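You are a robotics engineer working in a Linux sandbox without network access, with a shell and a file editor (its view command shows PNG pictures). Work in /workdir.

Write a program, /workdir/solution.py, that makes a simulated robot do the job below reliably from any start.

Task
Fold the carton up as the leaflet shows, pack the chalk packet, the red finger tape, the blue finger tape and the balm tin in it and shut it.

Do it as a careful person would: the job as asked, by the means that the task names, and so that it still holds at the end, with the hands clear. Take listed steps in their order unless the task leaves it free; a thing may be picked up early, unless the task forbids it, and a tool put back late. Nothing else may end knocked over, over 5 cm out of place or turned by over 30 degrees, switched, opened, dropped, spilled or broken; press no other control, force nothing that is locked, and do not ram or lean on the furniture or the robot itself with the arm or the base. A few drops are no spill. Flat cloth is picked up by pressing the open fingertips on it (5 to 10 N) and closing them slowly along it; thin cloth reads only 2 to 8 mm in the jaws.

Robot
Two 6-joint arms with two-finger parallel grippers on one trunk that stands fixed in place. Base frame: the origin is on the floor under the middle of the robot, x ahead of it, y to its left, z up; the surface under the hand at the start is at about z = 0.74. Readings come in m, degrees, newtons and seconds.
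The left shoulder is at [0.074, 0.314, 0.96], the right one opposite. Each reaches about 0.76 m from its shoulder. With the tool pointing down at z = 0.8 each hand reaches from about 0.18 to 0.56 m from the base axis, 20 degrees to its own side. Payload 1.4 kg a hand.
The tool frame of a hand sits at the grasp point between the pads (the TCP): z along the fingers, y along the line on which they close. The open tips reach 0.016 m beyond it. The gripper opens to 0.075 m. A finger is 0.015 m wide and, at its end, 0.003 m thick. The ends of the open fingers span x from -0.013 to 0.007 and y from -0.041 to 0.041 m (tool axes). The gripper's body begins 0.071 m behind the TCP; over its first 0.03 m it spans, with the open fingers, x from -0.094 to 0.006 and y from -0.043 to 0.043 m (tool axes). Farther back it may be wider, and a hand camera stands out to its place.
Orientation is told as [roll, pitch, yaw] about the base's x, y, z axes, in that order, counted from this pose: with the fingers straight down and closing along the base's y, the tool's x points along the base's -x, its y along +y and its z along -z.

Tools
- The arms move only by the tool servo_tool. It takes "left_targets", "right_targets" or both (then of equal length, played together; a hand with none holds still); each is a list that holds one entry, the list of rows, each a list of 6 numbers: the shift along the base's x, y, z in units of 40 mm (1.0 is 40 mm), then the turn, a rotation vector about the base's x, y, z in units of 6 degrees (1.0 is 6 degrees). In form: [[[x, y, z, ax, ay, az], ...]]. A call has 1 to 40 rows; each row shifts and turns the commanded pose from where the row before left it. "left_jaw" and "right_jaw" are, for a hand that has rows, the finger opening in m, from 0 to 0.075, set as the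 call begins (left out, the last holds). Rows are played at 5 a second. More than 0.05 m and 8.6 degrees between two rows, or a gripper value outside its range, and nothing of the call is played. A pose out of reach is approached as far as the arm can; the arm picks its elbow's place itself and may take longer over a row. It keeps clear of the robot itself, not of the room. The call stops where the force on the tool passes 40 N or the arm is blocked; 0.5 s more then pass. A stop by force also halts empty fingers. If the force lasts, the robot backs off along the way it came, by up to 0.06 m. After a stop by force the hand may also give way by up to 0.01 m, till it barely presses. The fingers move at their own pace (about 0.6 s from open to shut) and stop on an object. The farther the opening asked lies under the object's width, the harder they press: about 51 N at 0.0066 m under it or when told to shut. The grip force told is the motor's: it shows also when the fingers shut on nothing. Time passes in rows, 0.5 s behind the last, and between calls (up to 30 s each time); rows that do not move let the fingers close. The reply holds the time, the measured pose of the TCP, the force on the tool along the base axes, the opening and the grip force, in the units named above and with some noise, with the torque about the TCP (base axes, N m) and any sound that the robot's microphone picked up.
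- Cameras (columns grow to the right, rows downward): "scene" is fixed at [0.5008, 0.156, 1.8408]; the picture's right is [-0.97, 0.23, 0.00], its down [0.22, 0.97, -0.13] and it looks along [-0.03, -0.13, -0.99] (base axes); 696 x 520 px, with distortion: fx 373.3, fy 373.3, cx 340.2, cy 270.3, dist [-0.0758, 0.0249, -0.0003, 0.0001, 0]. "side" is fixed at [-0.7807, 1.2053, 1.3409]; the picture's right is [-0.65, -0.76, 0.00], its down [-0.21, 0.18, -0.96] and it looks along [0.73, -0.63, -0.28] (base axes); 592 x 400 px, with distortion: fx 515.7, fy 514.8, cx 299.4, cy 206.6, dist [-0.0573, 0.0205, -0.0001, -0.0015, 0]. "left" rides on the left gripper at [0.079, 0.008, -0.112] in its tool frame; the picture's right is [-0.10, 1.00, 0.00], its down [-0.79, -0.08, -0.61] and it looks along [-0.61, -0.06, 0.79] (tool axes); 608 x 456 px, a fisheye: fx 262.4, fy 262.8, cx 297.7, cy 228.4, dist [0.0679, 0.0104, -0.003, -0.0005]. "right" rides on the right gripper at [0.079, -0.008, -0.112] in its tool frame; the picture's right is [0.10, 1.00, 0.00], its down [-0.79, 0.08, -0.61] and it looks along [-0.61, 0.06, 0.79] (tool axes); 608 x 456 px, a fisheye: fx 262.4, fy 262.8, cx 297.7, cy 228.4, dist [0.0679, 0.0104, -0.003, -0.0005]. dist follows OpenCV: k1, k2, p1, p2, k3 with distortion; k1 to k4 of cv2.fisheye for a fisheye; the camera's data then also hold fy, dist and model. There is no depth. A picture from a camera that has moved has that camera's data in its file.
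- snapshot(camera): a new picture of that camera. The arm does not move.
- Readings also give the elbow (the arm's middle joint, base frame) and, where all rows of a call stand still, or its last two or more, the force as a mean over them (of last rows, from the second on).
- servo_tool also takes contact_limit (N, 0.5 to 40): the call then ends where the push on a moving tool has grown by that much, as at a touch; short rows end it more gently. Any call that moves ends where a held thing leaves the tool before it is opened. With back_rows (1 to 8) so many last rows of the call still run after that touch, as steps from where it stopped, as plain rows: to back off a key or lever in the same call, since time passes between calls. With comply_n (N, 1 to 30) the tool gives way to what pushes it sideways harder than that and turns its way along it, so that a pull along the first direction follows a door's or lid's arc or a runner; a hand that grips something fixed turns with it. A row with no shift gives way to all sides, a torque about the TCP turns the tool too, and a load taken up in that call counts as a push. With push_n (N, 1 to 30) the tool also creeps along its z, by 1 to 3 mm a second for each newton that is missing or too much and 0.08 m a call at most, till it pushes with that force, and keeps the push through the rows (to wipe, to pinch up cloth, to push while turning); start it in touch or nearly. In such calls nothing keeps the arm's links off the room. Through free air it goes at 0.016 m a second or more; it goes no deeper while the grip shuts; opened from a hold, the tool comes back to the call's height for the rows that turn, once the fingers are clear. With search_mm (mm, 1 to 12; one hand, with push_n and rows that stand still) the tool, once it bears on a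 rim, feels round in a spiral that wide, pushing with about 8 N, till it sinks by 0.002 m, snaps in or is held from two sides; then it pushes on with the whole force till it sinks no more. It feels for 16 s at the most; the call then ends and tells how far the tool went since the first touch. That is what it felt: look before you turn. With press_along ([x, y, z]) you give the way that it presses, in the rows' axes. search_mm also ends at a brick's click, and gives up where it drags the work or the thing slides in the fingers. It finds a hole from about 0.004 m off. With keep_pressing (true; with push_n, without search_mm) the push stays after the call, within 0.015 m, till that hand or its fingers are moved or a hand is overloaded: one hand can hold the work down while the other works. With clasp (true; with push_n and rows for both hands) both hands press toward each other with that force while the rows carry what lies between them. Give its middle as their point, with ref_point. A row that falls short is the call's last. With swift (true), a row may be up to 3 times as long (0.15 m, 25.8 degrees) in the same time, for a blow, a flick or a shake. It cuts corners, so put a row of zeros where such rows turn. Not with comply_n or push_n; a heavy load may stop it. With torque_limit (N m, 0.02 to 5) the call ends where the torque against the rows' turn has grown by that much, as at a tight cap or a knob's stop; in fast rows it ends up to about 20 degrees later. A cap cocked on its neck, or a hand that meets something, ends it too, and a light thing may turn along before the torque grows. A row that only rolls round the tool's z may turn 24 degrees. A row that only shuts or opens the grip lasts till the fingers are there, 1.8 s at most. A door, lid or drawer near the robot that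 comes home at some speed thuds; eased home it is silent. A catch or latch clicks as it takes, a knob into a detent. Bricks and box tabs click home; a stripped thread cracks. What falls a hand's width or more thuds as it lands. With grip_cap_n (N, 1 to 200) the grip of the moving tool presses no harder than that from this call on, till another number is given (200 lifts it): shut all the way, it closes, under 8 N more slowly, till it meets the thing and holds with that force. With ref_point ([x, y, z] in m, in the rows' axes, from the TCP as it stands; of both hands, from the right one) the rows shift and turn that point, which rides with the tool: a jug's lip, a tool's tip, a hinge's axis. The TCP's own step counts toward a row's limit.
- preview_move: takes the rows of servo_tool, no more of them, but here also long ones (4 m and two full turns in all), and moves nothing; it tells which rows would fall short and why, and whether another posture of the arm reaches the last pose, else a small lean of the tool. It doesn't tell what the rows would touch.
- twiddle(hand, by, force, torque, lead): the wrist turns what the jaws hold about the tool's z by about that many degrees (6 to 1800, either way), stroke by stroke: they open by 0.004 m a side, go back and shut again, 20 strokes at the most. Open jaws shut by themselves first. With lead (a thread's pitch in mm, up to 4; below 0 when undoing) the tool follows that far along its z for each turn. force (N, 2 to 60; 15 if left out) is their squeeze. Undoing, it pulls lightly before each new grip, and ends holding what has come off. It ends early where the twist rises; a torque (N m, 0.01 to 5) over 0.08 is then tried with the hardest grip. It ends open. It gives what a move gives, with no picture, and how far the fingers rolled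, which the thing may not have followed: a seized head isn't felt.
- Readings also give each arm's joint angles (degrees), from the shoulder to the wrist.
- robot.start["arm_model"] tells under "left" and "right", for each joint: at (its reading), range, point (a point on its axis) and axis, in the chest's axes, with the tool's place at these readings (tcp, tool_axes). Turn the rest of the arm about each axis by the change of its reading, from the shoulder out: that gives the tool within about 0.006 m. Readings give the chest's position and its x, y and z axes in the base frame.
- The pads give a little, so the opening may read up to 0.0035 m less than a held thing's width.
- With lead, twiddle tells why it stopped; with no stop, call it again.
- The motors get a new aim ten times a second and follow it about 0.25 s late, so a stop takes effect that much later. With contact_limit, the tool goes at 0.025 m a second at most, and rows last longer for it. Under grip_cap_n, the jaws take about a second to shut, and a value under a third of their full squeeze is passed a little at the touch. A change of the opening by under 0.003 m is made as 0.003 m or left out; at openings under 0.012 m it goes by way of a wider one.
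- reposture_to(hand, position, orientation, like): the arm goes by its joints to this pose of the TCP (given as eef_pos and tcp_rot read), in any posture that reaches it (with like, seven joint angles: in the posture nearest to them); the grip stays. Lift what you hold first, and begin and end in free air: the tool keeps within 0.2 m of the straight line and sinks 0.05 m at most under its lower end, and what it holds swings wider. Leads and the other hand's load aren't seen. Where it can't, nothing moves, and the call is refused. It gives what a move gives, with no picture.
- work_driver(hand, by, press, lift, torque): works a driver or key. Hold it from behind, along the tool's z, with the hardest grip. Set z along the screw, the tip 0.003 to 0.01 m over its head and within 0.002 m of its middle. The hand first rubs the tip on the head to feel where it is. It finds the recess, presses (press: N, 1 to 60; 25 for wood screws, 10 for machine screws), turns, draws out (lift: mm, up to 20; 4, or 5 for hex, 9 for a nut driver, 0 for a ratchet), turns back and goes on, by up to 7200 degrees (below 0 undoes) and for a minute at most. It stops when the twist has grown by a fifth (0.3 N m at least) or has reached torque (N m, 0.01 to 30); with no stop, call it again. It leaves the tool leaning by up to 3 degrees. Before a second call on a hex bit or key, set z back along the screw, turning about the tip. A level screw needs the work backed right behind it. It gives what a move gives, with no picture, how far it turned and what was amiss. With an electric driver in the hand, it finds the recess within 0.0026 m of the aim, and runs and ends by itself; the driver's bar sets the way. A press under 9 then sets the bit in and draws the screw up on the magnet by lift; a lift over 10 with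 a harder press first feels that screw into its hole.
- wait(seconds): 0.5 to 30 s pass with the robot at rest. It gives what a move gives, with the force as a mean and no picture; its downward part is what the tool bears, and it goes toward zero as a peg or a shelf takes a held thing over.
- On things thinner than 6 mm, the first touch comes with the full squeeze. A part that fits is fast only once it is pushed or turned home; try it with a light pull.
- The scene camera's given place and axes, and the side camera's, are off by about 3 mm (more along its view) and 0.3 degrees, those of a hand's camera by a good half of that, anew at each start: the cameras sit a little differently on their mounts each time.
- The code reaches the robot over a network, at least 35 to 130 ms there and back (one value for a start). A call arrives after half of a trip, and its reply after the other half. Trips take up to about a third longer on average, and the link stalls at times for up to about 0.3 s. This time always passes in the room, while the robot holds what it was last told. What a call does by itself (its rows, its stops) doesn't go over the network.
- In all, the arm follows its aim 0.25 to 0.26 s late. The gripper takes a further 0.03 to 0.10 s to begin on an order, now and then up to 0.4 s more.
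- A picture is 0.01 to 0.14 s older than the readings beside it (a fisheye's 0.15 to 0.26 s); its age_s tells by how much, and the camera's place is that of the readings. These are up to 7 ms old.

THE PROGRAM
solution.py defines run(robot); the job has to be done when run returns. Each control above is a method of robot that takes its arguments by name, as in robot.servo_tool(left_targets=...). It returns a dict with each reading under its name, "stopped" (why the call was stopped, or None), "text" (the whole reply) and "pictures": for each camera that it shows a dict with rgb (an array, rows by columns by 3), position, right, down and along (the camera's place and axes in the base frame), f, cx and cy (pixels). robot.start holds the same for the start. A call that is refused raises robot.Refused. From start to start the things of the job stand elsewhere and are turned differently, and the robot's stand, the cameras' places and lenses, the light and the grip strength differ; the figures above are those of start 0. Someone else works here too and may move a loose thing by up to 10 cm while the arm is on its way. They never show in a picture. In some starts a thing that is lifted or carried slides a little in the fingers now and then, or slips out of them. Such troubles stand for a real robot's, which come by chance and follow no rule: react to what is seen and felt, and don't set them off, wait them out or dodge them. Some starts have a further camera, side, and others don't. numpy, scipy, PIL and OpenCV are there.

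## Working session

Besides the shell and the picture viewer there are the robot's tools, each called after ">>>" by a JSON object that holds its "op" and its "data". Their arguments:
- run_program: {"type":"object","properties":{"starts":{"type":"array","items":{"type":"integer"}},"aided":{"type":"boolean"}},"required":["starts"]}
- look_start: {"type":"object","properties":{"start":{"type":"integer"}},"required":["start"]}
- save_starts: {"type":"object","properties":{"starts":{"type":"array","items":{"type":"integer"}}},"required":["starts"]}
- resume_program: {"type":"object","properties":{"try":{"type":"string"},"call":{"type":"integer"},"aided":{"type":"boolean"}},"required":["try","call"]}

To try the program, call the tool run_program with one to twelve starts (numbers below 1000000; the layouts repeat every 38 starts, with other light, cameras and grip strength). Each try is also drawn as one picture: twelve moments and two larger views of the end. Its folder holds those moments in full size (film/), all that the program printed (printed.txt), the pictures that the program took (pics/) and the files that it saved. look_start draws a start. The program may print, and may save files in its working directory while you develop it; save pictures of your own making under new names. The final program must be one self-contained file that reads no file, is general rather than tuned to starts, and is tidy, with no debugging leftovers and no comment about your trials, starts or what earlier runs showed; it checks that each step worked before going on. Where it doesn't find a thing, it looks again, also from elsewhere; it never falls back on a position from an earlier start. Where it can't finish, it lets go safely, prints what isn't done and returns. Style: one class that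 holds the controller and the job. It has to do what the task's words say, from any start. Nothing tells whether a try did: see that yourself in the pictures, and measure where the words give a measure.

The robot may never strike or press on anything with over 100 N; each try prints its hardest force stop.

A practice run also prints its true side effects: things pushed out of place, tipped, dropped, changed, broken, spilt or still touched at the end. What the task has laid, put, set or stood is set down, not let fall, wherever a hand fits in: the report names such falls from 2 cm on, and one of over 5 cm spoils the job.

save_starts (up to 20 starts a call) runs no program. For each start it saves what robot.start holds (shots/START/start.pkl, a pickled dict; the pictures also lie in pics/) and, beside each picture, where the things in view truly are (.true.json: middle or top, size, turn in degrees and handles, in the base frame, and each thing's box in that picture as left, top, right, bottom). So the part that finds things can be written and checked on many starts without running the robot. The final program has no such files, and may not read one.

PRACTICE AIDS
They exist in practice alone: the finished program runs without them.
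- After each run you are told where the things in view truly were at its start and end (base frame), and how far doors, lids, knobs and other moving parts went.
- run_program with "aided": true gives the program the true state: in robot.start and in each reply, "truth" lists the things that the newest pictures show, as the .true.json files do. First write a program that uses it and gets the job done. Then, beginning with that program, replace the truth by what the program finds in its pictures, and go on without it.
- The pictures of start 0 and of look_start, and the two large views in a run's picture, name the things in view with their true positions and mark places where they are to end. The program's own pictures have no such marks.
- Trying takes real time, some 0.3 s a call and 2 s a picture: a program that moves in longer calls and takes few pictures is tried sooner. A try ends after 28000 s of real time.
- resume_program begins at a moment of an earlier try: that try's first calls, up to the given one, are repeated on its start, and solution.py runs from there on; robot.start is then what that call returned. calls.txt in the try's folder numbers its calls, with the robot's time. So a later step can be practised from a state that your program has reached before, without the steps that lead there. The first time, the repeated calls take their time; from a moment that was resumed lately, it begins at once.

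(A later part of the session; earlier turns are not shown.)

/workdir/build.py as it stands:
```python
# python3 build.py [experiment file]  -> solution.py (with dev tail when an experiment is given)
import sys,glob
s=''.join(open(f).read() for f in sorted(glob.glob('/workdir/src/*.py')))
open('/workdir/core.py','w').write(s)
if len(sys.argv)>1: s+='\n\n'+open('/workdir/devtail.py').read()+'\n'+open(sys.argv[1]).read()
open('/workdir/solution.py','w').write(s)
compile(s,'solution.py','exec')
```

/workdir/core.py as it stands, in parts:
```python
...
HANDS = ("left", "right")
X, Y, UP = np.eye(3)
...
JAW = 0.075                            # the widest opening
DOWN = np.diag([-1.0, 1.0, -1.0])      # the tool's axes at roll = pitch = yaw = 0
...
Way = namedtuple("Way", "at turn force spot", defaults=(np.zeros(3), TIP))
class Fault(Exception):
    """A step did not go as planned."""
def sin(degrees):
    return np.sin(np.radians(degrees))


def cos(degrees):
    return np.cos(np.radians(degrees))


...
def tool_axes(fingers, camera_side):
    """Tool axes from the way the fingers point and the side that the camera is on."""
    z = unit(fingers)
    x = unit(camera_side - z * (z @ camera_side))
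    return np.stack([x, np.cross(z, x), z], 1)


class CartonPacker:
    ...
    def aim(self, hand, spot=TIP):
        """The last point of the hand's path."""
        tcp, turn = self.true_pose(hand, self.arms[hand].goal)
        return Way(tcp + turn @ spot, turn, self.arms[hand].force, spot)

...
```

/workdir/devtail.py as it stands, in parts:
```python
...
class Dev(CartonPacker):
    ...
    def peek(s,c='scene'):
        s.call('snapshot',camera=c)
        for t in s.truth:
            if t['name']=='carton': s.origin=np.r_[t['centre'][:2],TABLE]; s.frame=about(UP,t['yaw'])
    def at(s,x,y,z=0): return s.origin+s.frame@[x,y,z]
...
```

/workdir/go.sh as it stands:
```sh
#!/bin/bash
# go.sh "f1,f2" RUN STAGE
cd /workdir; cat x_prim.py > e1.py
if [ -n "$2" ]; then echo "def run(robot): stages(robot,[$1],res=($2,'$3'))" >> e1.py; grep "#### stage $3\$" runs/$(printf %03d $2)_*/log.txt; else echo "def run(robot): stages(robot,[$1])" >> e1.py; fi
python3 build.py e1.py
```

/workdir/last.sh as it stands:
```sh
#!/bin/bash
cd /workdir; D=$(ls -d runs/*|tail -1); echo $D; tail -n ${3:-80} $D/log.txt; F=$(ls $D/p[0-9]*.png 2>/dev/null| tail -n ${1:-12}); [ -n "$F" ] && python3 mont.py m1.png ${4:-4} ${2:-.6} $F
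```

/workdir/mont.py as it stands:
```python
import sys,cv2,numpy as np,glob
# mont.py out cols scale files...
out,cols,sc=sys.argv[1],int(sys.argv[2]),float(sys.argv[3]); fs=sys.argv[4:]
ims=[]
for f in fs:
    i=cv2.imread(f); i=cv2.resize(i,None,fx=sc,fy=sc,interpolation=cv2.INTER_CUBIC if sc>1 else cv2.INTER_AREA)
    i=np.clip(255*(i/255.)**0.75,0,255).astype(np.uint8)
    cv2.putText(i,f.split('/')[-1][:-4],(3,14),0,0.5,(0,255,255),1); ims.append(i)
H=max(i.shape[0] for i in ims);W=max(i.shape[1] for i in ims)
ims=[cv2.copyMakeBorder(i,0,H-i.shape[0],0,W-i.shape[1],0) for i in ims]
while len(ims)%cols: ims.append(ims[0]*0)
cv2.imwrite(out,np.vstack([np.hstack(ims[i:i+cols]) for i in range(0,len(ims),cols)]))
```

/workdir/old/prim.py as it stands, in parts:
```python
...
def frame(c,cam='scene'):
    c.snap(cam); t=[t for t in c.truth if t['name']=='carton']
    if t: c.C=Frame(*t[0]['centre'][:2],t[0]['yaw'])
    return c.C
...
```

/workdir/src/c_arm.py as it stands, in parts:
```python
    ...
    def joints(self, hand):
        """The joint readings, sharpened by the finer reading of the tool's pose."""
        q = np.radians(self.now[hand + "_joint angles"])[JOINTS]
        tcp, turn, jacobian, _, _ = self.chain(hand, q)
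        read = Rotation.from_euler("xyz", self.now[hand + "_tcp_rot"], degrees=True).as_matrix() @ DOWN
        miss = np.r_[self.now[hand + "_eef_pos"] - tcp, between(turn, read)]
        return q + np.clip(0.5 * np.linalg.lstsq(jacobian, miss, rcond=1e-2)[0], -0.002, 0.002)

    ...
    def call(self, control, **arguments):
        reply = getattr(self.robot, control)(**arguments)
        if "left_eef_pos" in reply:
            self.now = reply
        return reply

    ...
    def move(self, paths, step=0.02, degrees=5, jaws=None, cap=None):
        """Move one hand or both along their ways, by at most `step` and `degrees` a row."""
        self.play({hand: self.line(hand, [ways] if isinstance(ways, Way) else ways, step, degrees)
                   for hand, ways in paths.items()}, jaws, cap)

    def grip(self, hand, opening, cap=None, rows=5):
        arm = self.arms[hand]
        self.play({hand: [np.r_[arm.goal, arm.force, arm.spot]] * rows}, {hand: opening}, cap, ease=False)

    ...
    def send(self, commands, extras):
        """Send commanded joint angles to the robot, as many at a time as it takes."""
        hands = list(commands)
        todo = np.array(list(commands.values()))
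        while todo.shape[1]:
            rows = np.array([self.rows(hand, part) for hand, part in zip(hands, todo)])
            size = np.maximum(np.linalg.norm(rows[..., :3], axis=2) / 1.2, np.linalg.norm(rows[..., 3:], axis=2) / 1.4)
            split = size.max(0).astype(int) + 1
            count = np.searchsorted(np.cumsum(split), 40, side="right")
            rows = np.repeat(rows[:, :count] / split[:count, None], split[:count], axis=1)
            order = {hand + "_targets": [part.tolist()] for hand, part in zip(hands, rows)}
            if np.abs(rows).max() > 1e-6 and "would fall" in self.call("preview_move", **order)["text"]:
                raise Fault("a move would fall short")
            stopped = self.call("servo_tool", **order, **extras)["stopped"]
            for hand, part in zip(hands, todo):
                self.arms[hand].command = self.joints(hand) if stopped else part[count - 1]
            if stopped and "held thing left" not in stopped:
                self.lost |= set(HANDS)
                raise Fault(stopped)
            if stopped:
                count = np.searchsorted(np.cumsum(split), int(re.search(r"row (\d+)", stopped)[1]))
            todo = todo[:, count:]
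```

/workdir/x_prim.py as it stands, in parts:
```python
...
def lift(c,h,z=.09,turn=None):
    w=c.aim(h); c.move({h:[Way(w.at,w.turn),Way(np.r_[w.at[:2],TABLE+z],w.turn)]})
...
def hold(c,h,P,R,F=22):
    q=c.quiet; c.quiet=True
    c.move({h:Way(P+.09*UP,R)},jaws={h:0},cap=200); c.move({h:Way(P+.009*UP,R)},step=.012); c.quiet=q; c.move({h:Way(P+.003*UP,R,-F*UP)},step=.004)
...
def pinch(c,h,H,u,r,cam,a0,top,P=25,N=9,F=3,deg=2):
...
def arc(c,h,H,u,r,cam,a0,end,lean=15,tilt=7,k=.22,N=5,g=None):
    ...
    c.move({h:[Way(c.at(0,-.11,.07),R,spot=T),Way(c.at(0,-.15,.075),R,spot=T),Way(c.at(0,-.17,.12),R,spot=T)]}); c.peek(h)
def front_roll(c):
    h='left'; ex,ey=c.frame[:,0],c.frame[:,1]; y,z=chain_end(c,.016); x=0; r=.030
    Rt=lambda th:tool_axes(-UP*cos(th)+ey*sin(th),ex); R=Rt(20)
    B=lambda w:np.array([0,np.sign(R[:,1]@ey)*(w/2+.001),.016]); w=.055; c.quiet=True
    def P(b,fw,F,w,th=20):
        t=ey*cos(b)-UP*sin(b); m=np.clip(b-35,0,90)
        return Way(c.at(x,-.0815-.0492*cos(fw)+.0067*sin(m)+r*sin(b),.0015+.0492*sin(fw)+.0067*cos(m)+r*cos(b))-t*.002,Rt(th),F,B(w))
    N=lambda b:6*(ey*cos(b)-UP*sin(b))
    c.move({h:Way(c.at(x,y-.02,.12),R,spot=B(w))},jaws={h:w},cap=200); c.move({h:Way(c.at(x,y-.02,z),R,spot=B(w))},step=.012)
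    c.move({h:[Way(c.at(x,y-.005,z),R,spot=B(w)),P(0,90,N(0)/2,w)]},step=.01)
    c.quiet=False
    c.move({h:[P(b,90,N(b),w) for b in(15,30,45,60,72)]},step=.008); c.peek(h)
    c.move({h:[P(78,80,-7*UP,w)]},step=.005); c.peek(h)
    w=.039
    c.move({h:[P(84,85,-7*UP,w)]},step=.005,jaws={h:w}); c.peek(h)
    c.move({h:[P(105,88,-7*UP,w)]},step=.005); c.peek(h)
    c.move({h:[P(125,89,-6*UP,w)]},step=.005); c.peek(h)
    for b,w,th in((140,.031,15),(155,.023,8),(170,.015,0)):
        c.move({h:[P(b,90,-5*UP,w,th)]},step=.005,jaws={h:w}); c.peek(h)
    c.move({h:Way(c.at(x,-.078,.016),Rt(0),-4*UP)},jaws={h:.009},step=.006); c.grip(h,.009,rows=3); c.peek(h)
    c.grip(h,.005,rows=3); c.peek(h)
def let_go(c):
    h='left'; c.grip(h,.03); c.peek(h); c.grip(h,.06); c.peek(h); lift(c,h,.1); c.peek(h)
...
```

```bash
cd /workdir; ./last.sh 16 .6 60 4 | cut -c1-200
```

```text
runs/045_start23
403 #### stage shear
405 r [376.  67. 836.] err [ 1.  -2.  -4.1] dr [-0.  0. -0.] F [-0.  0. -0.] w 0.0 g 42.7
407 r [ 395. -119.  858.] err [-3.7 -2.  -2.4] dr [-0.  1. -0.] F [ 0.  0. -0.] w 0.0 g 42.2
408 l [384. 162. 757.] err [-0.3  1.5  1.1] dr [1. 0. 0.] F [ 0. -0. -4.] w 8.3 g 34.2
410 l [386. 139. 793.] err [ 1.3 -0.7  1.5] dr [ 0. -1.  0.] F [ -0.   0. -14.] w 8.3 g 34.0
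411     left iw=120 fw=90 wt=59 rfe=90 rs=88 ls=88 ([0.388, 0.083, 0.742], -177.0, 0)
413 l [391.  71. 794.] err [ 2.7 -4.7  2.9] dr [-1.  0.  1.] F [ -0.   1. -15.] w 9.6 g 33.1
414     left iw=119 fw=90 wt=60 rfe=90 rs=88 ls=88 ([0.388, 0.083, 0.741], -177.0, 0)
416 l [391.  70. 795.] err [ 3.  -5.3  3.9] dr [-1.  1.  1.] F [ -0.   0. -17.] w 12.2 g 31.4
417     left iw=118 fw=90 wt=62 rfe=90 rs=88 ls=88 ([0.388, 0.083, 0.741], -177.0, 0)
419 l [391.  70. 796.] err [ 2.7 -5.5  4.9] dr [-2.  1.  1.] F [ -0.   0. -19.] w 14.4 g 31.2
420     left iw=116 fw=90 wt=64 rfe=90 rs=88 ls=88 ([0.388, 0.083, 0.741], -177.0, 0)
422 l [391.  70. 796.] err [ 2.9 -5.7  5.4] dr [-2.  1.  1.] F [ -0.   0. -19.] w 17.6 g 32.7
423     left iw=116 fw=90 wt=64 rfe=90 rs=88 ls=88 ([0.388, 0.083, 0.741], -177.0, 0)
425 l [391.  70. 796.] err [ 2.6 -5.9  5.5] dr [-2.  1.  1.] F [ -0.   1. -19.] w 20.8 g 33.8
426     left iw=115 fw=90 wt=64 rfe=90 rs=88 ls=88 ([0.388, 0.083, 0.741], -177.0, 0)
428 l [381. 164. 752.] err [-2.3  1.2 -5.1] dr [0. 0. 0.] F [-0. -0.  3.] w 29.4 g 1.8
429     left iw=109 fw=89 wt=49 rfe=90 rs=88 ls=88 lbe=87 rbe=79 ([0.387, 0.088, 0.745], -177.0, 2)
429 #### stage let_go
430 l [381. 163. 752.] err [-2.4  1.1 -5. ] dr [-0.  0.  0.] F [-0. -0.  3.] w 29.4 g 1.8
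431     left iw=109 fw=89 wt=49 rfe=90 rs=88 ls=88 lbe=87 rbe=79 ([0.387, 0.088, 0.745], -177.0, 2)
432 l [380. 165. 752.] err [-3.5  2.7 -5.1] dr [-0.  1. -0.] F [ 0. -0.  3.] w 60.5 g 0.3
433     left fw=57 iw=71 wt=36 rfe=88 rs=88 ls=88 ([0.386, 0.079, 0.742], -178.0, 0)
435 l [382. 164. 837.] err [-1.3  1.6 -3. ] dr [-0.  1. -0.] F [ 0. -0.  1.] w 60.2 g 0.1
436     left iw=71 wt=36 fw=52 rfe=88 rs=88 ls=88 ([0.388, 0.078, 0.742], -178.0, 0)
436 #### stage end
```

```bash
cd /workdir
python3 - <<'E'
s=open('src/c_arm.py').read()
a=s.index('            stopped = self.call("servo_tool"')
s=s[:a]+'''            stopped = self.call("servo_tool", **order, **extras)["stopped"]
            if not stopped:
                for hand, part in zip(hands, todo):
                    self.arms[hand].command = part[count - 1]
                todo = todo[:, count:]
                continue
            if "held thing left" not in stopped:
                self.lost |= set(HANDS)
                raise Fault(stopped)
            # Card that slides between the fingers stops both arms where they are: carry on from there.
            todo = todo[:, np.searchsorted(np.cumsum(split), int(re.search(r"row (\\d+)", stopped)[1])):]
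            todo = np.array([todo[hands.index(hand)] if hand in hands else
                             np.tile(self.arms[hand].command, (todo.shape[1], 1)) for hand in HANDS])
            hands = list(HANDS)
            for hand in HANDS:
                self.arms[hand].command = self.joints(hand)
'''
open('src/c_arm.py','w').write(s)
s=open('x_prim.py').read()
a=s.index('def front_roll(c):'); b=s.index('def let_go(')
s=s[:a]+'''def front_roll(c):
    h='left'; ex,ey=c.frame[:,0],c.frame[:,1]; x=0; r=.013
    Rt=lambda th:tool_axes(-UP*cos(th)+ey*sin(th),ex); R=Rt(25)
    B=lambda w:np.array([0,np.sign(R[:,1]@ey)*(w/2+.001),.016]); w=.045; c.quiet=True
    def P(b,fw,F,w,th=25):
        t=ey*cos(b)-UP*sin(b); m=np.clip(b-33,0,90)
        return Way(c.at(x,-.0815-.0492*cos(fw)+.0067*sin(m)+r*sin(b),.0015+.0492*sin(fw)+.0067*cos(m)+r*cos(b))-t*.002,Rt(th),F,B(w))
    N=lambda b:(ey*cos(b)-UP*sin(b))
    c.move({h:Way(c.at(x,-.16,.12),R,spot=B(w))},jaws={h:w},cap=200); c.move({h:Way(c.at(x,-.15,.068),R,spot=B(w))},step=.012)
    c.quiet=False
    c.move({h:[Way(c.at(x,-.12,.068),R,spot=B(w)),P(20,90,N(10)*4,w)]},step=.01); c.peek(h)
    c.move({h:[P(45,90,N(45)*11,w)]},step=.005); c.peek(h)
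    c.move({h:[P(65,90,N(65)*13,w)]},step=.005); c.peek(h)
    c.move({h:[P(82,88,-14*UP,w)]},step=.005); c.peek(h)
    w=.026
    c.move({h:[P(90,88,-14*UP,w)]},step=.005,jaws={h:w}); c.peek(h)
    for z,th in((.044,22),(.036,15),(.026,8)):
        c.move({h:Way(c.at(x,-.083+w*cos(th),z),Rt(th),-13*UP,B(w))},step=.005); c.peek(h)
    c.move({h:Way(c.at(x,-.078,.020),Rt(0),-8*UP)},jaws={h:.016},step=.006); c.peek(h)
    c.move({h:Way(c.at(x,-.078,.016),Rt(0),-8*UP)},jaws={h:.009},step=.006); c.grip(h,.009,rows=3); c.peek(h)
'''+s[b:]
open('x_prim.py','w').write(s)
E
./go.sh front_roll,let_go 41 front_roll
```

```text
361 #### stage front_roll
```

>>> {"op": "resume_program", "data": {"try": "runs/041_start23", "call": 361, "aided": true}}

```text
start 23: the program ran to its end; ended at 519 s after 44 calls; force stops 0; side effects: kit box is still touched; picture: runs/046_start23/film.png
truly, at the start (base frame, m): carton middle [0.348, 0.058, 0.741], turned -174.0 degrees; chalk packet middle [0.317, 0.348, 0.752], turned -179.0 degrees; carton inside top [0.348, 0.057, 0.743], turned -174.0 degrees; finger tape middle [0.357, 0.425, 0.75], turned -7.0 degrees; finger tape middle [0.62, -0.343, 0.75], turned 4.0 degrees; balm tin middle [0.534, -0.228, 0.75], turned 34.0 degrees; carton inner wall middle [0.332, 0.219, 0.741], turned to -0.0 degrees (shut 90.0, open 0.0); carton wall top middle [0.335, 0.192, 0.741], turned to -0.0 degrees (shut 90.0, open 0.0); carton front wall middle [0.338, 0.164, 0.741], turned to -0.0 degrees (shut 90.0, open 0.0); carton left front ear middle [0.458, 0.177, 0.741], turned to -0.0 degrees (shut 90.0, open 0.0); carton right back ear middle [0.238, -0.059, 0.741], turned to 0.0 degrees (shut 90.0, open 0.0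); carton right front ear middle [0.217, 0.153, 0.741], turned to -0.0 degrees (shut 90.0, open 0.0); carton right lid wing middle [0.259, -0.162, 0.741], turned to 0.0 degrees (shut 90.0, open 0.0); carton back wall middle [0.359, -0.047, 0.741], turned to -0.0 degrees (shut 90.0, open 0.0); carton right side middle [0.228, 0.046, 0.741], turned to 0.0 degrees (shut 90.0, open 0.0); carton lid middle [0.369, -0.148, 0.741], turned to 0.0 degrees (shut 90.0, open 0.0)
truly, at the end (base frame, m): carton middle [0.388, 0.083, 0.741], turned -177.0 degrees; chalk packet middle [0.317, 0.348, 0.752], turned -179.0 degrees; carton inside top [0.388, 0.081, 0.743], turned -177.0 degrees; finger tape middle [0.357, 0.425, 0.75], turned -7.0 degrees; finger tape middle [0.62, -0.343, 0.75], turned 4.0 degrees; balm tin middle [0.534, -0.228, 0.75], turned 34.0 degrees; carton wall top middle [0.384, 0.161, 0.791], turned to 76.7 degrees (shut 90.0, open 0.0); carton right side middle [0.292, 0.078, 0.766], turned to 89.8 degrees (shut 90.0, open 0.0); carton right back ear middle [0.323, -0.004, 0.766], turned to 78.8 degrees (shut 90.0, open 0.0); carton inner wall middle [0.384, 0.157, 0.768], turned to 102.2 degrees (shut 90.0, open 0.0); carton front wall middle [0.384, 0.164, 0.766], turned to 89.6 degrees (shut 90.0, open 0.0); carton back wall middle [0.394, -0.023, 0.742], turned to 0.0 degrees (shut 90.0, open 0.0); carton left back ear middle [0.461, 0.007, 0.766], turned to 87.4 degrees (shut 90.0, open 0.0); carton right front ear middle [0.317, 0.158, 0.766], turned to 89.6 degrees (shut 90.0, open 0.0); carton left side middle [0.484, 0.088, 0.766], turned to 90.2 degrees (shut 90.0, open 0.0); carton lid middle [0.399, -0.124, 0.742], turned to -0.0 degrees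 (shut 90.0, open 0.0)
truly, parts that move: carton inner wall turns from 90 (shut) to 0 (open) degrees: -0 at the start, -0 to 110 on the way, 102.2 at the end; carton wall top turns from 90 (shut) to 0 (open) degrees: -0 at the start, -0 to 97.3 on the way, 76.7 at the end; carton front wall turns from 90 (shut) to 0 (open) degrees: -0 at the start, -0 to 92.1 on the way, 89.6 at the end; carton left front ear turns from 90 (shut) to 0 (open) degrees: -0 at the start, -0 to 110.5 on the way, 89.6 at the end; carton right back ear turns from 90 (shut) to 0 (open) degrees: 0 at the start, 0 to 78.8 on the way, 78.8 at the end; carton right front ear turns from 90 (shut) to 0 (open) degrees: -0 at the start, -0 to 105.8 on the way, 89.6 at the end; carton right lid wing turns from 90 (shut) to 0 (open) degrees: 0 at the start, 0 to 0 on the way, 0 at the end; carton back wall turns from 90 (shut) to 0 (open) degrees: -0 at the start, -0 to 0.1 on the way, 0 at the end
```

```bash
cd /workdir; ./last.sh 16 .6 60 4 | cut -c1-200
```

```text
runs/046_start23
361 #### stage front_roll
367 l [382. 156. 809.] err [-2.2 -5.2 -1.5] dr [-1. -0. -0.] F [-0. -2.  2.] w 44.5 g 0.0
368     left wt=10 iw=16 fw=91 rfe=91 rs=83 rbe=79 lfe=91 lbe=87 ls=84 ([0.388, 0.082, 0.741], -177.0, 0)
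370 l [383. 146. 804.] err [-1.4 -8.2 -4. ] dr [-1. -0. -0.] F [-0. -4. -4.] w 44.8 g 0.1
371     left wt=21 iw=29 fw=92 rfe=105 rs=83 lfe=109 rbe=79 lbe=87 ls=84 ([0.388, 0.082, 0.741], -177.0, 0)
373 l [384. 141. 797.] err [-0.5 -8.1 -6.9] dr [-1. -0. -0.] F [-1. -1. -7.] w 44.8 g 0.7
374     left wt=40 iw=34 fw=92 rfe=106 lfe=110 rs=82 rbe=79 lbe=87 ls=84 ([0.388, 0.082, 0.741], -177.0, 0)
376 l [386. 142. 792.] err [ 1.1 -5.7 -7.4] dr [-1. -0.  0.] F [ -1.   3. -11.] w 45.4 g 4.0
377     left wt=60 fw=90 iw=34 rfe=97 lfe=96 rs=84 rbe=79 lbe=87 ls=84 ([0.388, 0.082, 0.741], -177.0, 0)
379 l [386. 147. 787.] err [ 1.5  1.  -9.3] dr [ 1. -0. -1.] F [ -0.   2. -10.] w 26.9 g 2.6
380     left wt=81 iw=34 fw=81 rfe=89 lfe=89 rs=89 rbe=79 lbe=87 ls=89 ([0.388, 0.082, 0.741], -177.0, 0)
382 l [386. 140. 778.] err [ 1.5 -0.7 -5.7] dr [ 0.  0. -1.] F [ -0.   1. -11.] w 26.9 g 2.6
383     left wt=92 fw=88 iw=38 rfe=90 lfe=90 rs=90 rbe=79 lbe=87 ls=90 ([0.388, 0.082, 0.741], -177.0, 0)
385 l [382. 140. 761.] err [ -2.9   0.6 -14.9] dr [ 2.  1. -0.] F [ 0.  2. -5.] w 27.5 g 1.2
386     left fw=89 iw=54 wt=97 rfe=90 lfe=90 rs=90 rbe=79 lbe=87 ls=90 ([0.388, 0.082, 0.741], -177.0, 0)
388 l [378. 139. 747.] err [ -6.8  -0.1 -18.6] dr [ 1.  1. -1.] F [-0.  2. -4.] w 27.5 g 1.7
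389     left iw=62 fw=89 wt=97 rfe=90 lfe=90 rs=90 rbe=79 lbe=87 ls=90 ([0.388, 0.082, 0.741], -177.0, 0)
391 l [376. 156. 747.] err [ -7.7  -4.  -13. ] dr [-1.  2.  0.] F [ 1.  2. -3.] w 17.0 g 15.5
392     left iw=93 fw=89 wt=77 rfe=90 lfe=90 rs=90 rbe=79 lbe=87 ls=90 ([0.388, 0.082, 0.741], -177.0, 0)
394 !! STOP stopped in row 1 (left hand): the held thing left the tool; the commanded pose is now the measured one
396 l [380. 161. 741.] err [ -3.8   0.6 -15.2] dr [1. 1. 0.] F [0. 1. 0.] w 9.0 g 21.1
397 l [380. 161. 741.] err [ -4.1   0.9 -15.2] dr [1. 1. 0.] F [0. 1. 0.] w 10.2 g 0.1
398     left fw=90 iw=104 wt=76 rfe=90 lfe=90 rs=90 rbe=79 lbe=87 ls=90 ([0.388, 0.083, 0.741], -177.0, 0)
398 #### stage let_go
399 l [379. 169. 742.] err [ -5.    8.8 -14.4] dr [3. 1. 0.] F [-0. -1. -0.] w 29.4 g 0.1
400     left fw=90 iw=102 wt=76 rfe=90 lfe=90 rs=90 rbe=79 lbe=87 ls=90 ([0.388, 0.083, 0.741], -177.0, 0)
401 l [379. 175. 744.] err [ -5.3  15.2 -11.7] dr [4. 1. 1.] F [-0. -2. -2.] w 60.5 g 0.0
402     left fw=90 iw=102 wt=77 rfe=90 lfe=90 rs=90 rbe=79 lbe=87 ls=90 ([0.388, 0.083, 0.741], -177.0, 0)
404 l [386. 165. 838.] err [ 1.7  4.8 -1.6] dr [ 2. -0.  0.] F [-0. -1.  1.] w 60.5 g 0.0
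405     left wt=77 rs=90 rbe=79 iw=102 fw=90 lbe=87 rfe=90 ls=90 lfe=90 ([0.388, 0.083, 0.741], -177.0, 0)
405 #### stage end
```

```bash
cd /workdir; grep -v -E "^(left|right|chest)" runs/046_start23/texts.txt | cut -c1-220 | tail -32; python3 mont.py m1.png 3 .9 runs/046_start23/p0389le.png runs/046_start23/p0392le.png runs/046_start23/p0405le.png
```

```text
375 preview_move every row is in reach
376 servo_tool time: 496.3
377 snapshot taken
378 preview_move every row is in reach
379 servo_tool time: 498.0
380 snapshot taken
381 preview_move every row is in reach
382 servo_tool time: 500.1
383 snapshot taken
384 preview_move every row is in reach
385 servo_tool time: 502.2
386 snapshot taken
387 preview_move every row is in reach
388 servo_tool time: 504.1
389 snapshot taken
390 preview_move every row is in reach
391 servo_tool time: 506.2
392 snapshot taken
393 preview_move every row is in reach
394 servo_tool time: 508.4
stopped in row 1 (left hand): the held thing left the tool; the commanded pose is now the measured one
395 preview_move every row is in reach
396 servo_tool time: 510.2
397 servo_tool time: 511.8
398 snapshot taken
399 servo_tool time: 513.6
400 snapshot taken
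401 servo_tool time: 516.3
402 snapshot taken
403 preview_move every row is in reach
404 servo_tool time: 519.1
405 snapshot taken
```

View /workdir/m1.png

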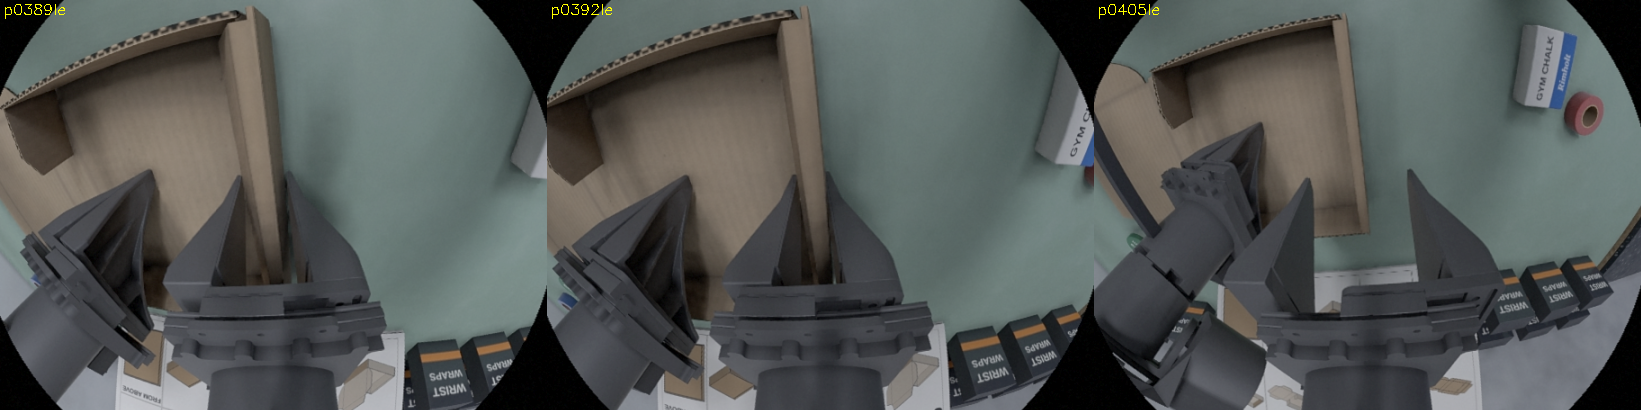

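```bash
cd /workdir
cat >> x_prim.py <<'E'
def top(c):
    h='left'; ex,ey=c.frame[:,0],c.frame[:,1]; R=tool_axes(-UP,ey); c.quiet=False
    lift(c,'right',.1); c.move({'right':Way(c.at(0,.2,.12),c.aim('right').turn)})
    c.move({h:Way(c.at(0,-.077,.08),R)},jaws={h:0}); c.move({h:Way(c.at(0,-.077,.058),R)},step=.005); c.peek(h)
    for F in(6,12,18,24,30):
        c.move({h:Way(c.at(0,-.077,.053),R,-F*UP)}); c.peek('left')
    lift(c,h,.09); c.peek(h)
E
./go.sh top 46 end
```

```text
405 #### stage end
```

>>> {"op": "resume_program", "data": {"try": "runs/046_start23", "call": 405, "aided": true}}

```text
start 23: the program ran to its end; ended at 519 s after 2 calls; force stops 0; side effects: kit box is still touched; picture: runs/047_start23/film.png
truly, at the start (base frame, m): carton middle [0.348, 0.058, 0.741], turned -174.0 degrees; chalk packet middle [0.317, 0.348, 0.752], turned -179.0 degrees; carton inside top [0.348, 0.057, 0.743], turned -174.0 degrees; finger tape middle [0.357, 0.425, 0.75], turned -7.0 degrees; finger tape middle [0.62, -0.343, 0.75], turned 4.0 degrees; balm tin middle [0.534, -0.228, 0.75], turned 34.0 degrees; carton inner wall middle [0.332, 0.219, 0.741], turned to -0.0 degrees (shut 90.0, open 0.0); carton wall top middle [0.335, 0.192, 0.741], turned to -0.0 degrees (shut 90.0, open 0.0); carton front wall middle [0.338, 0.164, 0.741], turned to -0.0 degrees (shut 90.0, open 0.0); carton left front ear middle [0.458, 0.177, 0.741], turned to -0.0 degrees (shut 90.0, open 0.0); carton right back ear middle [0.238, -0.059, 0.741], turned to 0.0 degrees (shut 90.0, open 0.0); carton right front ear middle [0.217, 0.153, 0.741], turned to -0.0 degrees (shut 90.0, open 0.0); carton right lid wing middle [0.259, -0.162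, 0.741], turned to 0.0 degrees (shut 90.0, open 0.0); carton back wall middle [0.359, -0.047, 0.741], turned to -0.0 degrees (shut 90.0, open 0.0); carton right side middle [0.228, 0.046, 0.741], turned to 0.0 degrees (shut 90.0, open 0.0); carton lid middle [0.369, -0.148, 0.741], turned to 0.0 degrees (shut 90.0, open 0.0)
truly, at the end (base frame, m): carton middle [0.388, 0.083, 0.741], turned -177.0 degrees; chalk packet middle [0.317, 0.348, 0.752], turned -179.0 degrees; carton inside top [0.388, 0.081, 0.743], turned -177.0 degrees; finger tape middle [0.357, 0.425, 0.75], turned -7.0 degrees; finger tape middle [0.62, -0.343, 0.75], turned 4.0 degrees; balm tin middle [0.534, -0.228, 0.75], turned 34.0 degrees; carton wall top middle [0.384, 0.161, 0.791], turned to 76.7 degrees (shut 90.0, open 0.0); carton right side middle [0.292, 0.078, 0.766], turned to 89.8 degrees (shut 90.0, open 0.0); carton right back ear middle [0.323, -0.004, 0.766], turned to 78.8 degrees (shut 90.0, open 0.0); carton inner wall middle [0.384, 0.157, 0.768], turned to 102.2 degrees (shut 90.0, open 0.0); carton front wall middle [0.384, 0.164, 0.766], turned to 89.6 degrees (shut 90.0, open 0.0); carton back wall middle [0.394, -0.023, 0.742], turned to 0.0 degrees (shut 90.0, open 0.0); carton left back ear middle [0.461, 0.007, 0.766], turned to 87.4 degrees (shut 90.0, open 0.0); carton right front ear middle [0.317, 0.158, 0.766], turned to 89.6 degrees (shut 90.0, open 0.0); carton left side middle [0.484, 0.088, 0.766], turned to 90.2 degrees (shut 90.0, open 0.0); carton lid middle [0.399, -0.124, 0.742], turned to -0.0 degrees (shut 90.0, open 0.0)
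truly, parts that move: carton inner wall turns from 90 (shut) to 0 (open) degrees: -0 at the start, -0 to 110 on the way, 102.2 at the end; carton wall top turns from 90 (shut) to 0 (open) degrees: -0 at the start, -0 to 97.3 on the way, 76.7 at the end; carton front wall turns from 90 (shut) to 0 (open) degrees: -0 at the start, -0 to 92.1 on the way, 89.6 at the end; carton left front ear turns from 90 (shut) to 0 (open) degrees: -0 at the start, -0 to 110.5 on the way, 89.6 at the end; carton right back ear turns from 90 (shut) to 0 (open) degrees: 0 at the start, 0 to 78.8 on the way, 78.8 at the end; carton right front ear turns from 90 (shut) to 0 (open) degrees: -0 at the start, -0 to 105.8 on the way, 89.6 at the end; carton right lid wing turns from 90 (shut) to 0 (open) degrees: 0 at the start, 0 to 0 on the way, 0 at the end; carton back wall turns from 90 (shut) to 0 (open) degrees: -0 at the start, -0 to 0.1 on the way, 0 at the end
```

```bash
cd /workdir; ./last.sh 16 .6 60 4 | cut -c1-200; grep -v -E "^(left|right|chest|[0-9])" runs/047_start23/texts.txt
```

```text
runs/047_start23
405 #### stage top
406 !! SHORT right hand would fall short: row 10, 11, 12, 13, 14, 15, 16, 17 (row 10: the arm would meet the other arm; short by 0.014 m and 1.0 degrees; another posture of 
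406 EXC [('stages', 353), ('top', 553), ('lift', 359), ('move', 244), ('play', 336), ('play', 269), ('send', 291)] Fault('a move would fall short')
407     scene wt=77 rs=90 rbe=79 iw=102 fw=90 lbe=87 rfe=90 ls=90 lfe=90 ([0.388, 0.083, 0.741], -177.0, 0)
```

```bash
cd /workdir; grep -n "HALF" fit0.py | head -3; sed -n 1,60p fit0.py; ls pics | head -20; ls old | head -30
```

```text
4:HALF=np.array([(0,-.184),(.034,-.184),(.038,-.1865),(.068,-.1865),(.072,-.184),(.091,-.184),(.094,-.1374),(.095,-.1310),(.0985,-.1310),(.0985,-.1375),(.1325,-.1375),(.143,-.1165),(.1457,-.078),(.1457,.078),(.143,.118),(.1325,.1345),(.0985,.1345),(.093,.136),(.107,.144),(.121,.160),(.1327,.181),(.1327,.261),(.093,.276),(.092,.2835),(.087,.285),(.076,.325),(0,.325)])
5:def outline(H=HALF): return np.vstack([H,(H*[-1,1])[-2:0:-1]])
from cam import *
from scipy.spatial.transform import Rotation as Rot
from scipy.ndimage import map_coordinates
HALF=np.array([(0,-.184),(.034,-.184),(.038,-.1865),(.068,-.1865),(.072,-.184),(.091,-.184),(.094,-.1374),(.095,-.1310),(.0985,-.1310),(.0985,-.1375),(.1325,-.1375),(.143,-.1165),(.1457,-.078),(.1457,.078),(.143,.118),(.1325,.1345),(.0985,.1345),(.093,.136),(.107,.144),(.121,.160),(.1327,.181),(.1327,.261),(.093,.276),(.092,.2835),(.087,.285),(.076,.325),(0,.325)])
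def outline(H=HALF): return np.vstack([H,(H*[-1,1])[-2:0:-1]])
def samples(O,step=0.004):
    P=[];N=[];I=[]
    for i,(a,b) in enumerate(zip(O,np.roll(O,-1,0))):
        L=np.linalg.norm(b-a); n=int(L/step)
        if n<2: continue
        t=(np.arange(n)+.5)/n; P.append(a+t[:,None]*(b-a)); N+= [[(b-a)[1]/L,-(b-a)[0]/L]]*n; I+=[i]*n
    return np.vstack(P),np.array(N),np.array(I)
def feat(rgb,s=0.8):
    f=cv2.GaussianBlur(rgb.astype(np.float32),(0,0),s)+4
    return (f[...,0]-f[...,1])/(f[...,0]+f[...,1])
def place(P,pose,z=0.743):
    a=pose[2]; return np.stack([pose[0]+P[...,0]*np.cos(a)-P[...,1]*np.sin(a),pose[1]+P[...,0]*np.sin(a)+P[...,1]*np.cos(a),P[...,0]*0+z],-1)
def coarse(c,pose,rng=0.05,ang=8):
    res=0.003; F=feat(c.rgb); v=F[(c.rgb.sum(2)>120)]; c.mid=(np.percentile(v,8)+np.percentile(v,92))/2; F=F-c.mid; xs=np.arange(-0.16-rng,0.16+rng,res); ys=np.arange(-0.2-rng,0.34+rng,res); X,Y=np.meshgrid(xs,ys)
    n=int(rng/res); T=np.zeros((X.shape[0]-2*n,X.shape[1]-2*n),np.uint8)
    cv2.fillPoly(T,[((outline()-[xs[n],ys[n]])/res).round().astype(np.int32)],1); T=np.where(T>0,1,-1*cv2.dilate(T,np.ones((9,9))).astype(float)).astype(np.float32)
    best=None
    for a in np.arange(-ang,ang+.1,1.):
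        p=np.array(pose)+[0,0,np.radians(a)]; I=np.clip(c.sample(place(np.stack([X,Y],-1),p),F),-.04,.04)
        S=cv2.matchTemplate(I,T,cv2.TM_CCORR); _,m,_,l=cv2.minMaxLoc(S)
        if best is None or m>best[0]: best=(m,np.r_[place((np.array(l)-n)*res,p)[:2],p[2]])
    return best[1]
def edges(c,F,P,N,rng,valid=None):
    u=c.proj(P); n=c.proj(P+N*1e-3)-u; T=np.cross([0,0,1],N); t=c.proj(P+T*1e-3)-u; t/=np.linalg.norm(t,axis=1,keepdims=True)
    m=np.stack([t[:,1],-t[:,0]],1); m*=np.sign((m*n).sum(1))[:,None]
    s=np.arange(-rng-3,rng+3.01,.5); U=u[:,None]+s[None,:,None]*m[:,None]
    V=np.mean([map_coordinates(F,[(U+k*t[:,None])[...,1],(U+k*t[:,None])[...,0]],order=1,cval=np.nan) for k in(-1,0,1)],0)
    g=np.nan_to_num(V[:,4:-8]-V[:,8:-4]); ins=V[:,:-12]; out=V[:,12:]
    g=g*(ins>c.mid+0.02)*(out<c.mid-0.02); k=g.argmax(1); ii=np.arange(len(k)); kk=np.clip(k,1,g.shape[1]-2)
    g0=np.nan_to_num(V[:,4:-8]-V[:,8:-4]); a,b,cc=g0[ii,kk-1],g0[ii,kk],g0[ii,kk+1]; off=np.clip(.5*(a-cc)/(a-2*b+cc-1e-9),-1,1)
    d=s[6:-6][kk]+off*.5; ok=(g[ii,k]>0.03)&(k==kk)
    return u+d[:,None]*m,m,ok
def fitcam(c,pose,O=None):
    # moves camera c so that the blank at pose fits
    q=coarse(c,pose); a=pose[2]-q[2]; Rr=Rot.from_rotvec([0,0,a]).as_matrix()
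    c.p=Rr@(c.p-[q[0],q[1],0])+[pose[0],pose[1],0]; c.R=Rr@c.R
    P2,N2,I=samples(outline() if O is None else O); P=place(P2,pose,0.7425); N=place(N2,[0,0,pose[2]],0); F=feat(c.rgb)
    for rng in(16,12,8,5,3,3):
        e,m,ok=edges(c,F,P,N,rng)
        for it in range(4):
            r=((c.proj(P)-e)*m).sum(1); J=[]; p0,R0=c.p,c.R
            for k in range(6):
                d=np.zeros(6); d[k]=1e-5; c.p=p0+d[:3]; c.R=Rot.from_rotvec(d[3:]).as_matrix()@R0
                J.append((((c.proj(P)-e)*m).sum(1)-r)/1e-5)
            J=np.array(J).T; w=ok/(1+(r/(rng/5))**2); H=J.T@(J*w[:,None]); d=-np.linalg.solve(H+np.diag([1e4]*3+[1e2]*3),J.T@(w*r))
            c.p=p0+d[:3]; c.R=Rot.from_rotvec(d[3:]).as_matrix()@R0
    return dict(n=ok.sum(),rms=np.sqrt((w*r*r).sum()/w.sum()),e=e,ok=ok,r=r,I=I,P=P,H=H,m=m,N=N)
def draw(c,res):
    im=cv2.resize(c.rgb[...,::-1],None,fx=2,fy=2)
    for u in c.proj(res['P']): cv2.circle(im,tuple(((u+.25)*2).round().astype(int)),1,(0,255,255),-1)
    for u in res['e'][res['ok']]: cv2.circle(im,tuple(((u+.25)*2).round().astype(int)),1,(0,0,255),-1)
    return im
if __name__=='__main__':
    np.set_printoptions(precision=2,suppress=True)
    pose=[0.348,0.058,np.radians(-174)]; o=[]
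a1.py
a2.py
a3.py
a4.py
a5.py
chk.py
fing.py
lay.py
ortho.py
parts.py
prim.py
stages.py
```

```bash
cd /workdir; python3 - <<'E'
s=open('x_prim.py').read()
s=s.replace("""    lift(c,'right',.1); c.move({'right':Way(c.at(0,.2,.12),c.aim('right').turn)})
    c.move({h:Way(c.at(0,-.077,.08),R)}""","""    c.move({h:Way(c.at(0,-.13,.1),c.aim(h).turn)}); lift(c,'right',.1); c.move({'right':Way(c.at(0,.2,.12),c.aim('right').turn)})
    c.move({h:Way(c.at(0,-.077,.08),R)}""")
s+='''def lid_pinch(c):
    h='right'; ex,ey=c.frame[:,0],c.frame[:,1]
    c.move({h:Way(c.at(0,.22,.1),tool_axes(-UP,-Y))},jaws={h:JAW}); c.peek(h)
    for s,n in((-1,'left lid wing'),(1,'right lid wing')):
        for i in range(3):
            a=c.ang.get(n,0)
            if a>17: break
            lift(c,h,.06); pinch(c,h,c.at(s*.092,.22),s*ex,.0407,-Y,a,34)
    lift(c,h,.09); c.move({h:Way(c.at(0,.28,.09),DOWN)})
    for i in range(3):
        a=c.ang.get('lid flap',0)
        if a>17: break
        pinch(c,h,c.at(0,.2835),ey,.0415,-X,a,34,N=11); c.peek()
def wings(c):
    h='right'; ex,ey=c.frame[:,0],c.frame[:,1]
    lift(c,h,.1); c.move({h:Way(c.at(0,.28,.1),tool_axes(-UP,-Y))})
    lift(c,'left',.11); hold(c,'left',c.at(0,.16),HL); c.peek(h)
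    for s,n in((-1,'left lid wing'),(1,'right lid wing')):
        arc(c,h,c.at(s*.092,.245),s*ex,.0407,-Y,c.ang[n],168,k=.2)
'''
open('x_prim.py','w').write(s)
E
./go.sh top,lid_pinch,wings 46 end
```

```text
405 #### stage end
```

>>> {"op": "resume_program", "data": {"try": "runs/046_start23", "call": 405, "aided": true}}

```text
start 23: the program ran to its end; ended at 789 s after 199 calls; force stops 0; side effects: kit box lid is still touched; picture: runs/048_start23/film.png
truly, at the start (base frame, m): carton middle [0.348, 0.058, 0.741], turned -174.0 degrees; chalk packet middle [0.317, 0.348, 0.752], turned -179.0 degrees; carton inside top [0.348, 0.057, 0.743], turned -174.0 degrees; finger tape middle [0.357, 0.425, 0.75], turned -7.0 degrees; finger tape middle [0.62, -0.343, 0.75], turned 4.0 degrees; balm tin middle [0.534, -0.228, 0.75], turned 34.0 degrees; carton inner wall middle [0.332, 0.219, 0.741], turned to -0.0 degrees (shut 90.0, open 0.0); carton wall top middle [0.335, 0.192, 0.741], turned to -0.0 degrees (shut 90.0, open 0.0); carton front wall middle [0.338, 0.164, 0.741], turned to -0.0 degrees (shut 90.0, open 0.0); carton left front ear middle [0.458, 0.177, 0.741], turned to -0.0 degrees (shut 90.0, open 0.0); carton right back ear middle [0.238, -0.059, 0.741], turned to 0.0 degrees (shut 90.0, open 0.0); carton right front ear middle [0.217, 0.153, 0.741], turned to -0.0 degrees (shut 90.0, open 0.0); carton right lid wing middle [0.259, -0.162, 0.741], turned to 0.0 degrees (shut 90.0, open 0.0); carton back wall middle [0.359, -0.047, 0.741], turned to -0.0 degrees (shut 90.0, open 0.0); carton right side middle [0.228, 0.046, 0.741], turned to 0.0 degrees (shut 90.0, open 0.0); carton lid middle [0.369, -0.148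, 0.741], turned to 0.0 degrees (shut 90.0, open 0.0)
truly, at the end (base frame, m): carton middle [0.377, 0.077, 0.742], turned -179.0 degrees; chalk packet middle [0.317, 0.348, 0.752], turned -179.0 degrees; carton inside top [0.377, 0.075, 0.743], turned -179.0 degrees; finger tape middle [0.357, 0.425, 0.75], turned -7.0 degrees; finger tape middle [0.62, -0.343, 0.75], turned 4.0 degrees; balm tin middle [0.534, -0.228, 0.75], turned 34.0 degrees; carton back wall middle [0.38, -0.029, 0.741], turned to -0.0 degrees (shut 90.0, open 0.0); carton lid middle [0.382, -0.13, 0.741], turned to 0.0 degrees (shut 90.0, open 0.0); carton right back ear middle [0.309, -0.008, 0.766], turned to 78.6 degrees (shut 90.0, open 0.0); carton left back ear middle [0.448, -0.001, 0.766], turned to 87.2 degrees (shut 90.0, open 0.0); carton right lid wing middle [0.271, -0.135, 0.742], turned to 0.2 degrees (shut 90.0, open 0.0); carton left lid wing middle [0.471, -0.131, 0.76], turned to 96.3 degrees (shut 90.0, open 0.0); carton lid flap middle [0.383, -0.225, 0.75], turned to 24.4 degrees (shut 90.0, open 0.0); carton right side middle [0.281, 0.075, 0.766], turned to 89.8 degrees (shut 90.0, open 0.0); carton left side middle [0.474, 0.079, 0.766], turned to 90.2 degrees (shut 90.0, open 0.0); carton inner wall middle [0.376, 0.152, 0.767], turned to 90.2 degrees (shut 90.0, open 0.0)
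truly, parts that move: carton inner wall turns from 90 (shut) to 0 (open) degrees: -0 at the start, -0 to 102.2 on the way, 90.2 at the end; carton wall top turns from 90 (shut) to 0 (open) degrees: -0 at the start, -0 to 89 on the way, 88.9 at the end; carton front wall turns from 90 (shut) to 0 (open) degrees: -0 at the start, -0 to 90.5 on the way, 89.4 at the end; carton left front ear turns from 90 (shut) to 0 (open) degrees: -0 at the start, -0 to 89.6 on the way, 89.6 at the end; carton right back ear turns from 90 (shut) to 0 (open) degrees: 0 at the start, 0 to 78.8 on the way, 78.6 at the end; carton right front ear turns from 90 (shut) to 0 (open) degrees: -0 at the start, -0 to 90 on the way, 89.6 at the end; carton right lid wing turns from 90 (shut) to 0 (open) degrees: 0 at the start, 0 to 0.2 on the way, 0.2 at the end; carton back wall turns from 90 (shut) to 0 (open) degrees: -0 at the start, -0.1 to -0 on the way, -0 at the end
```

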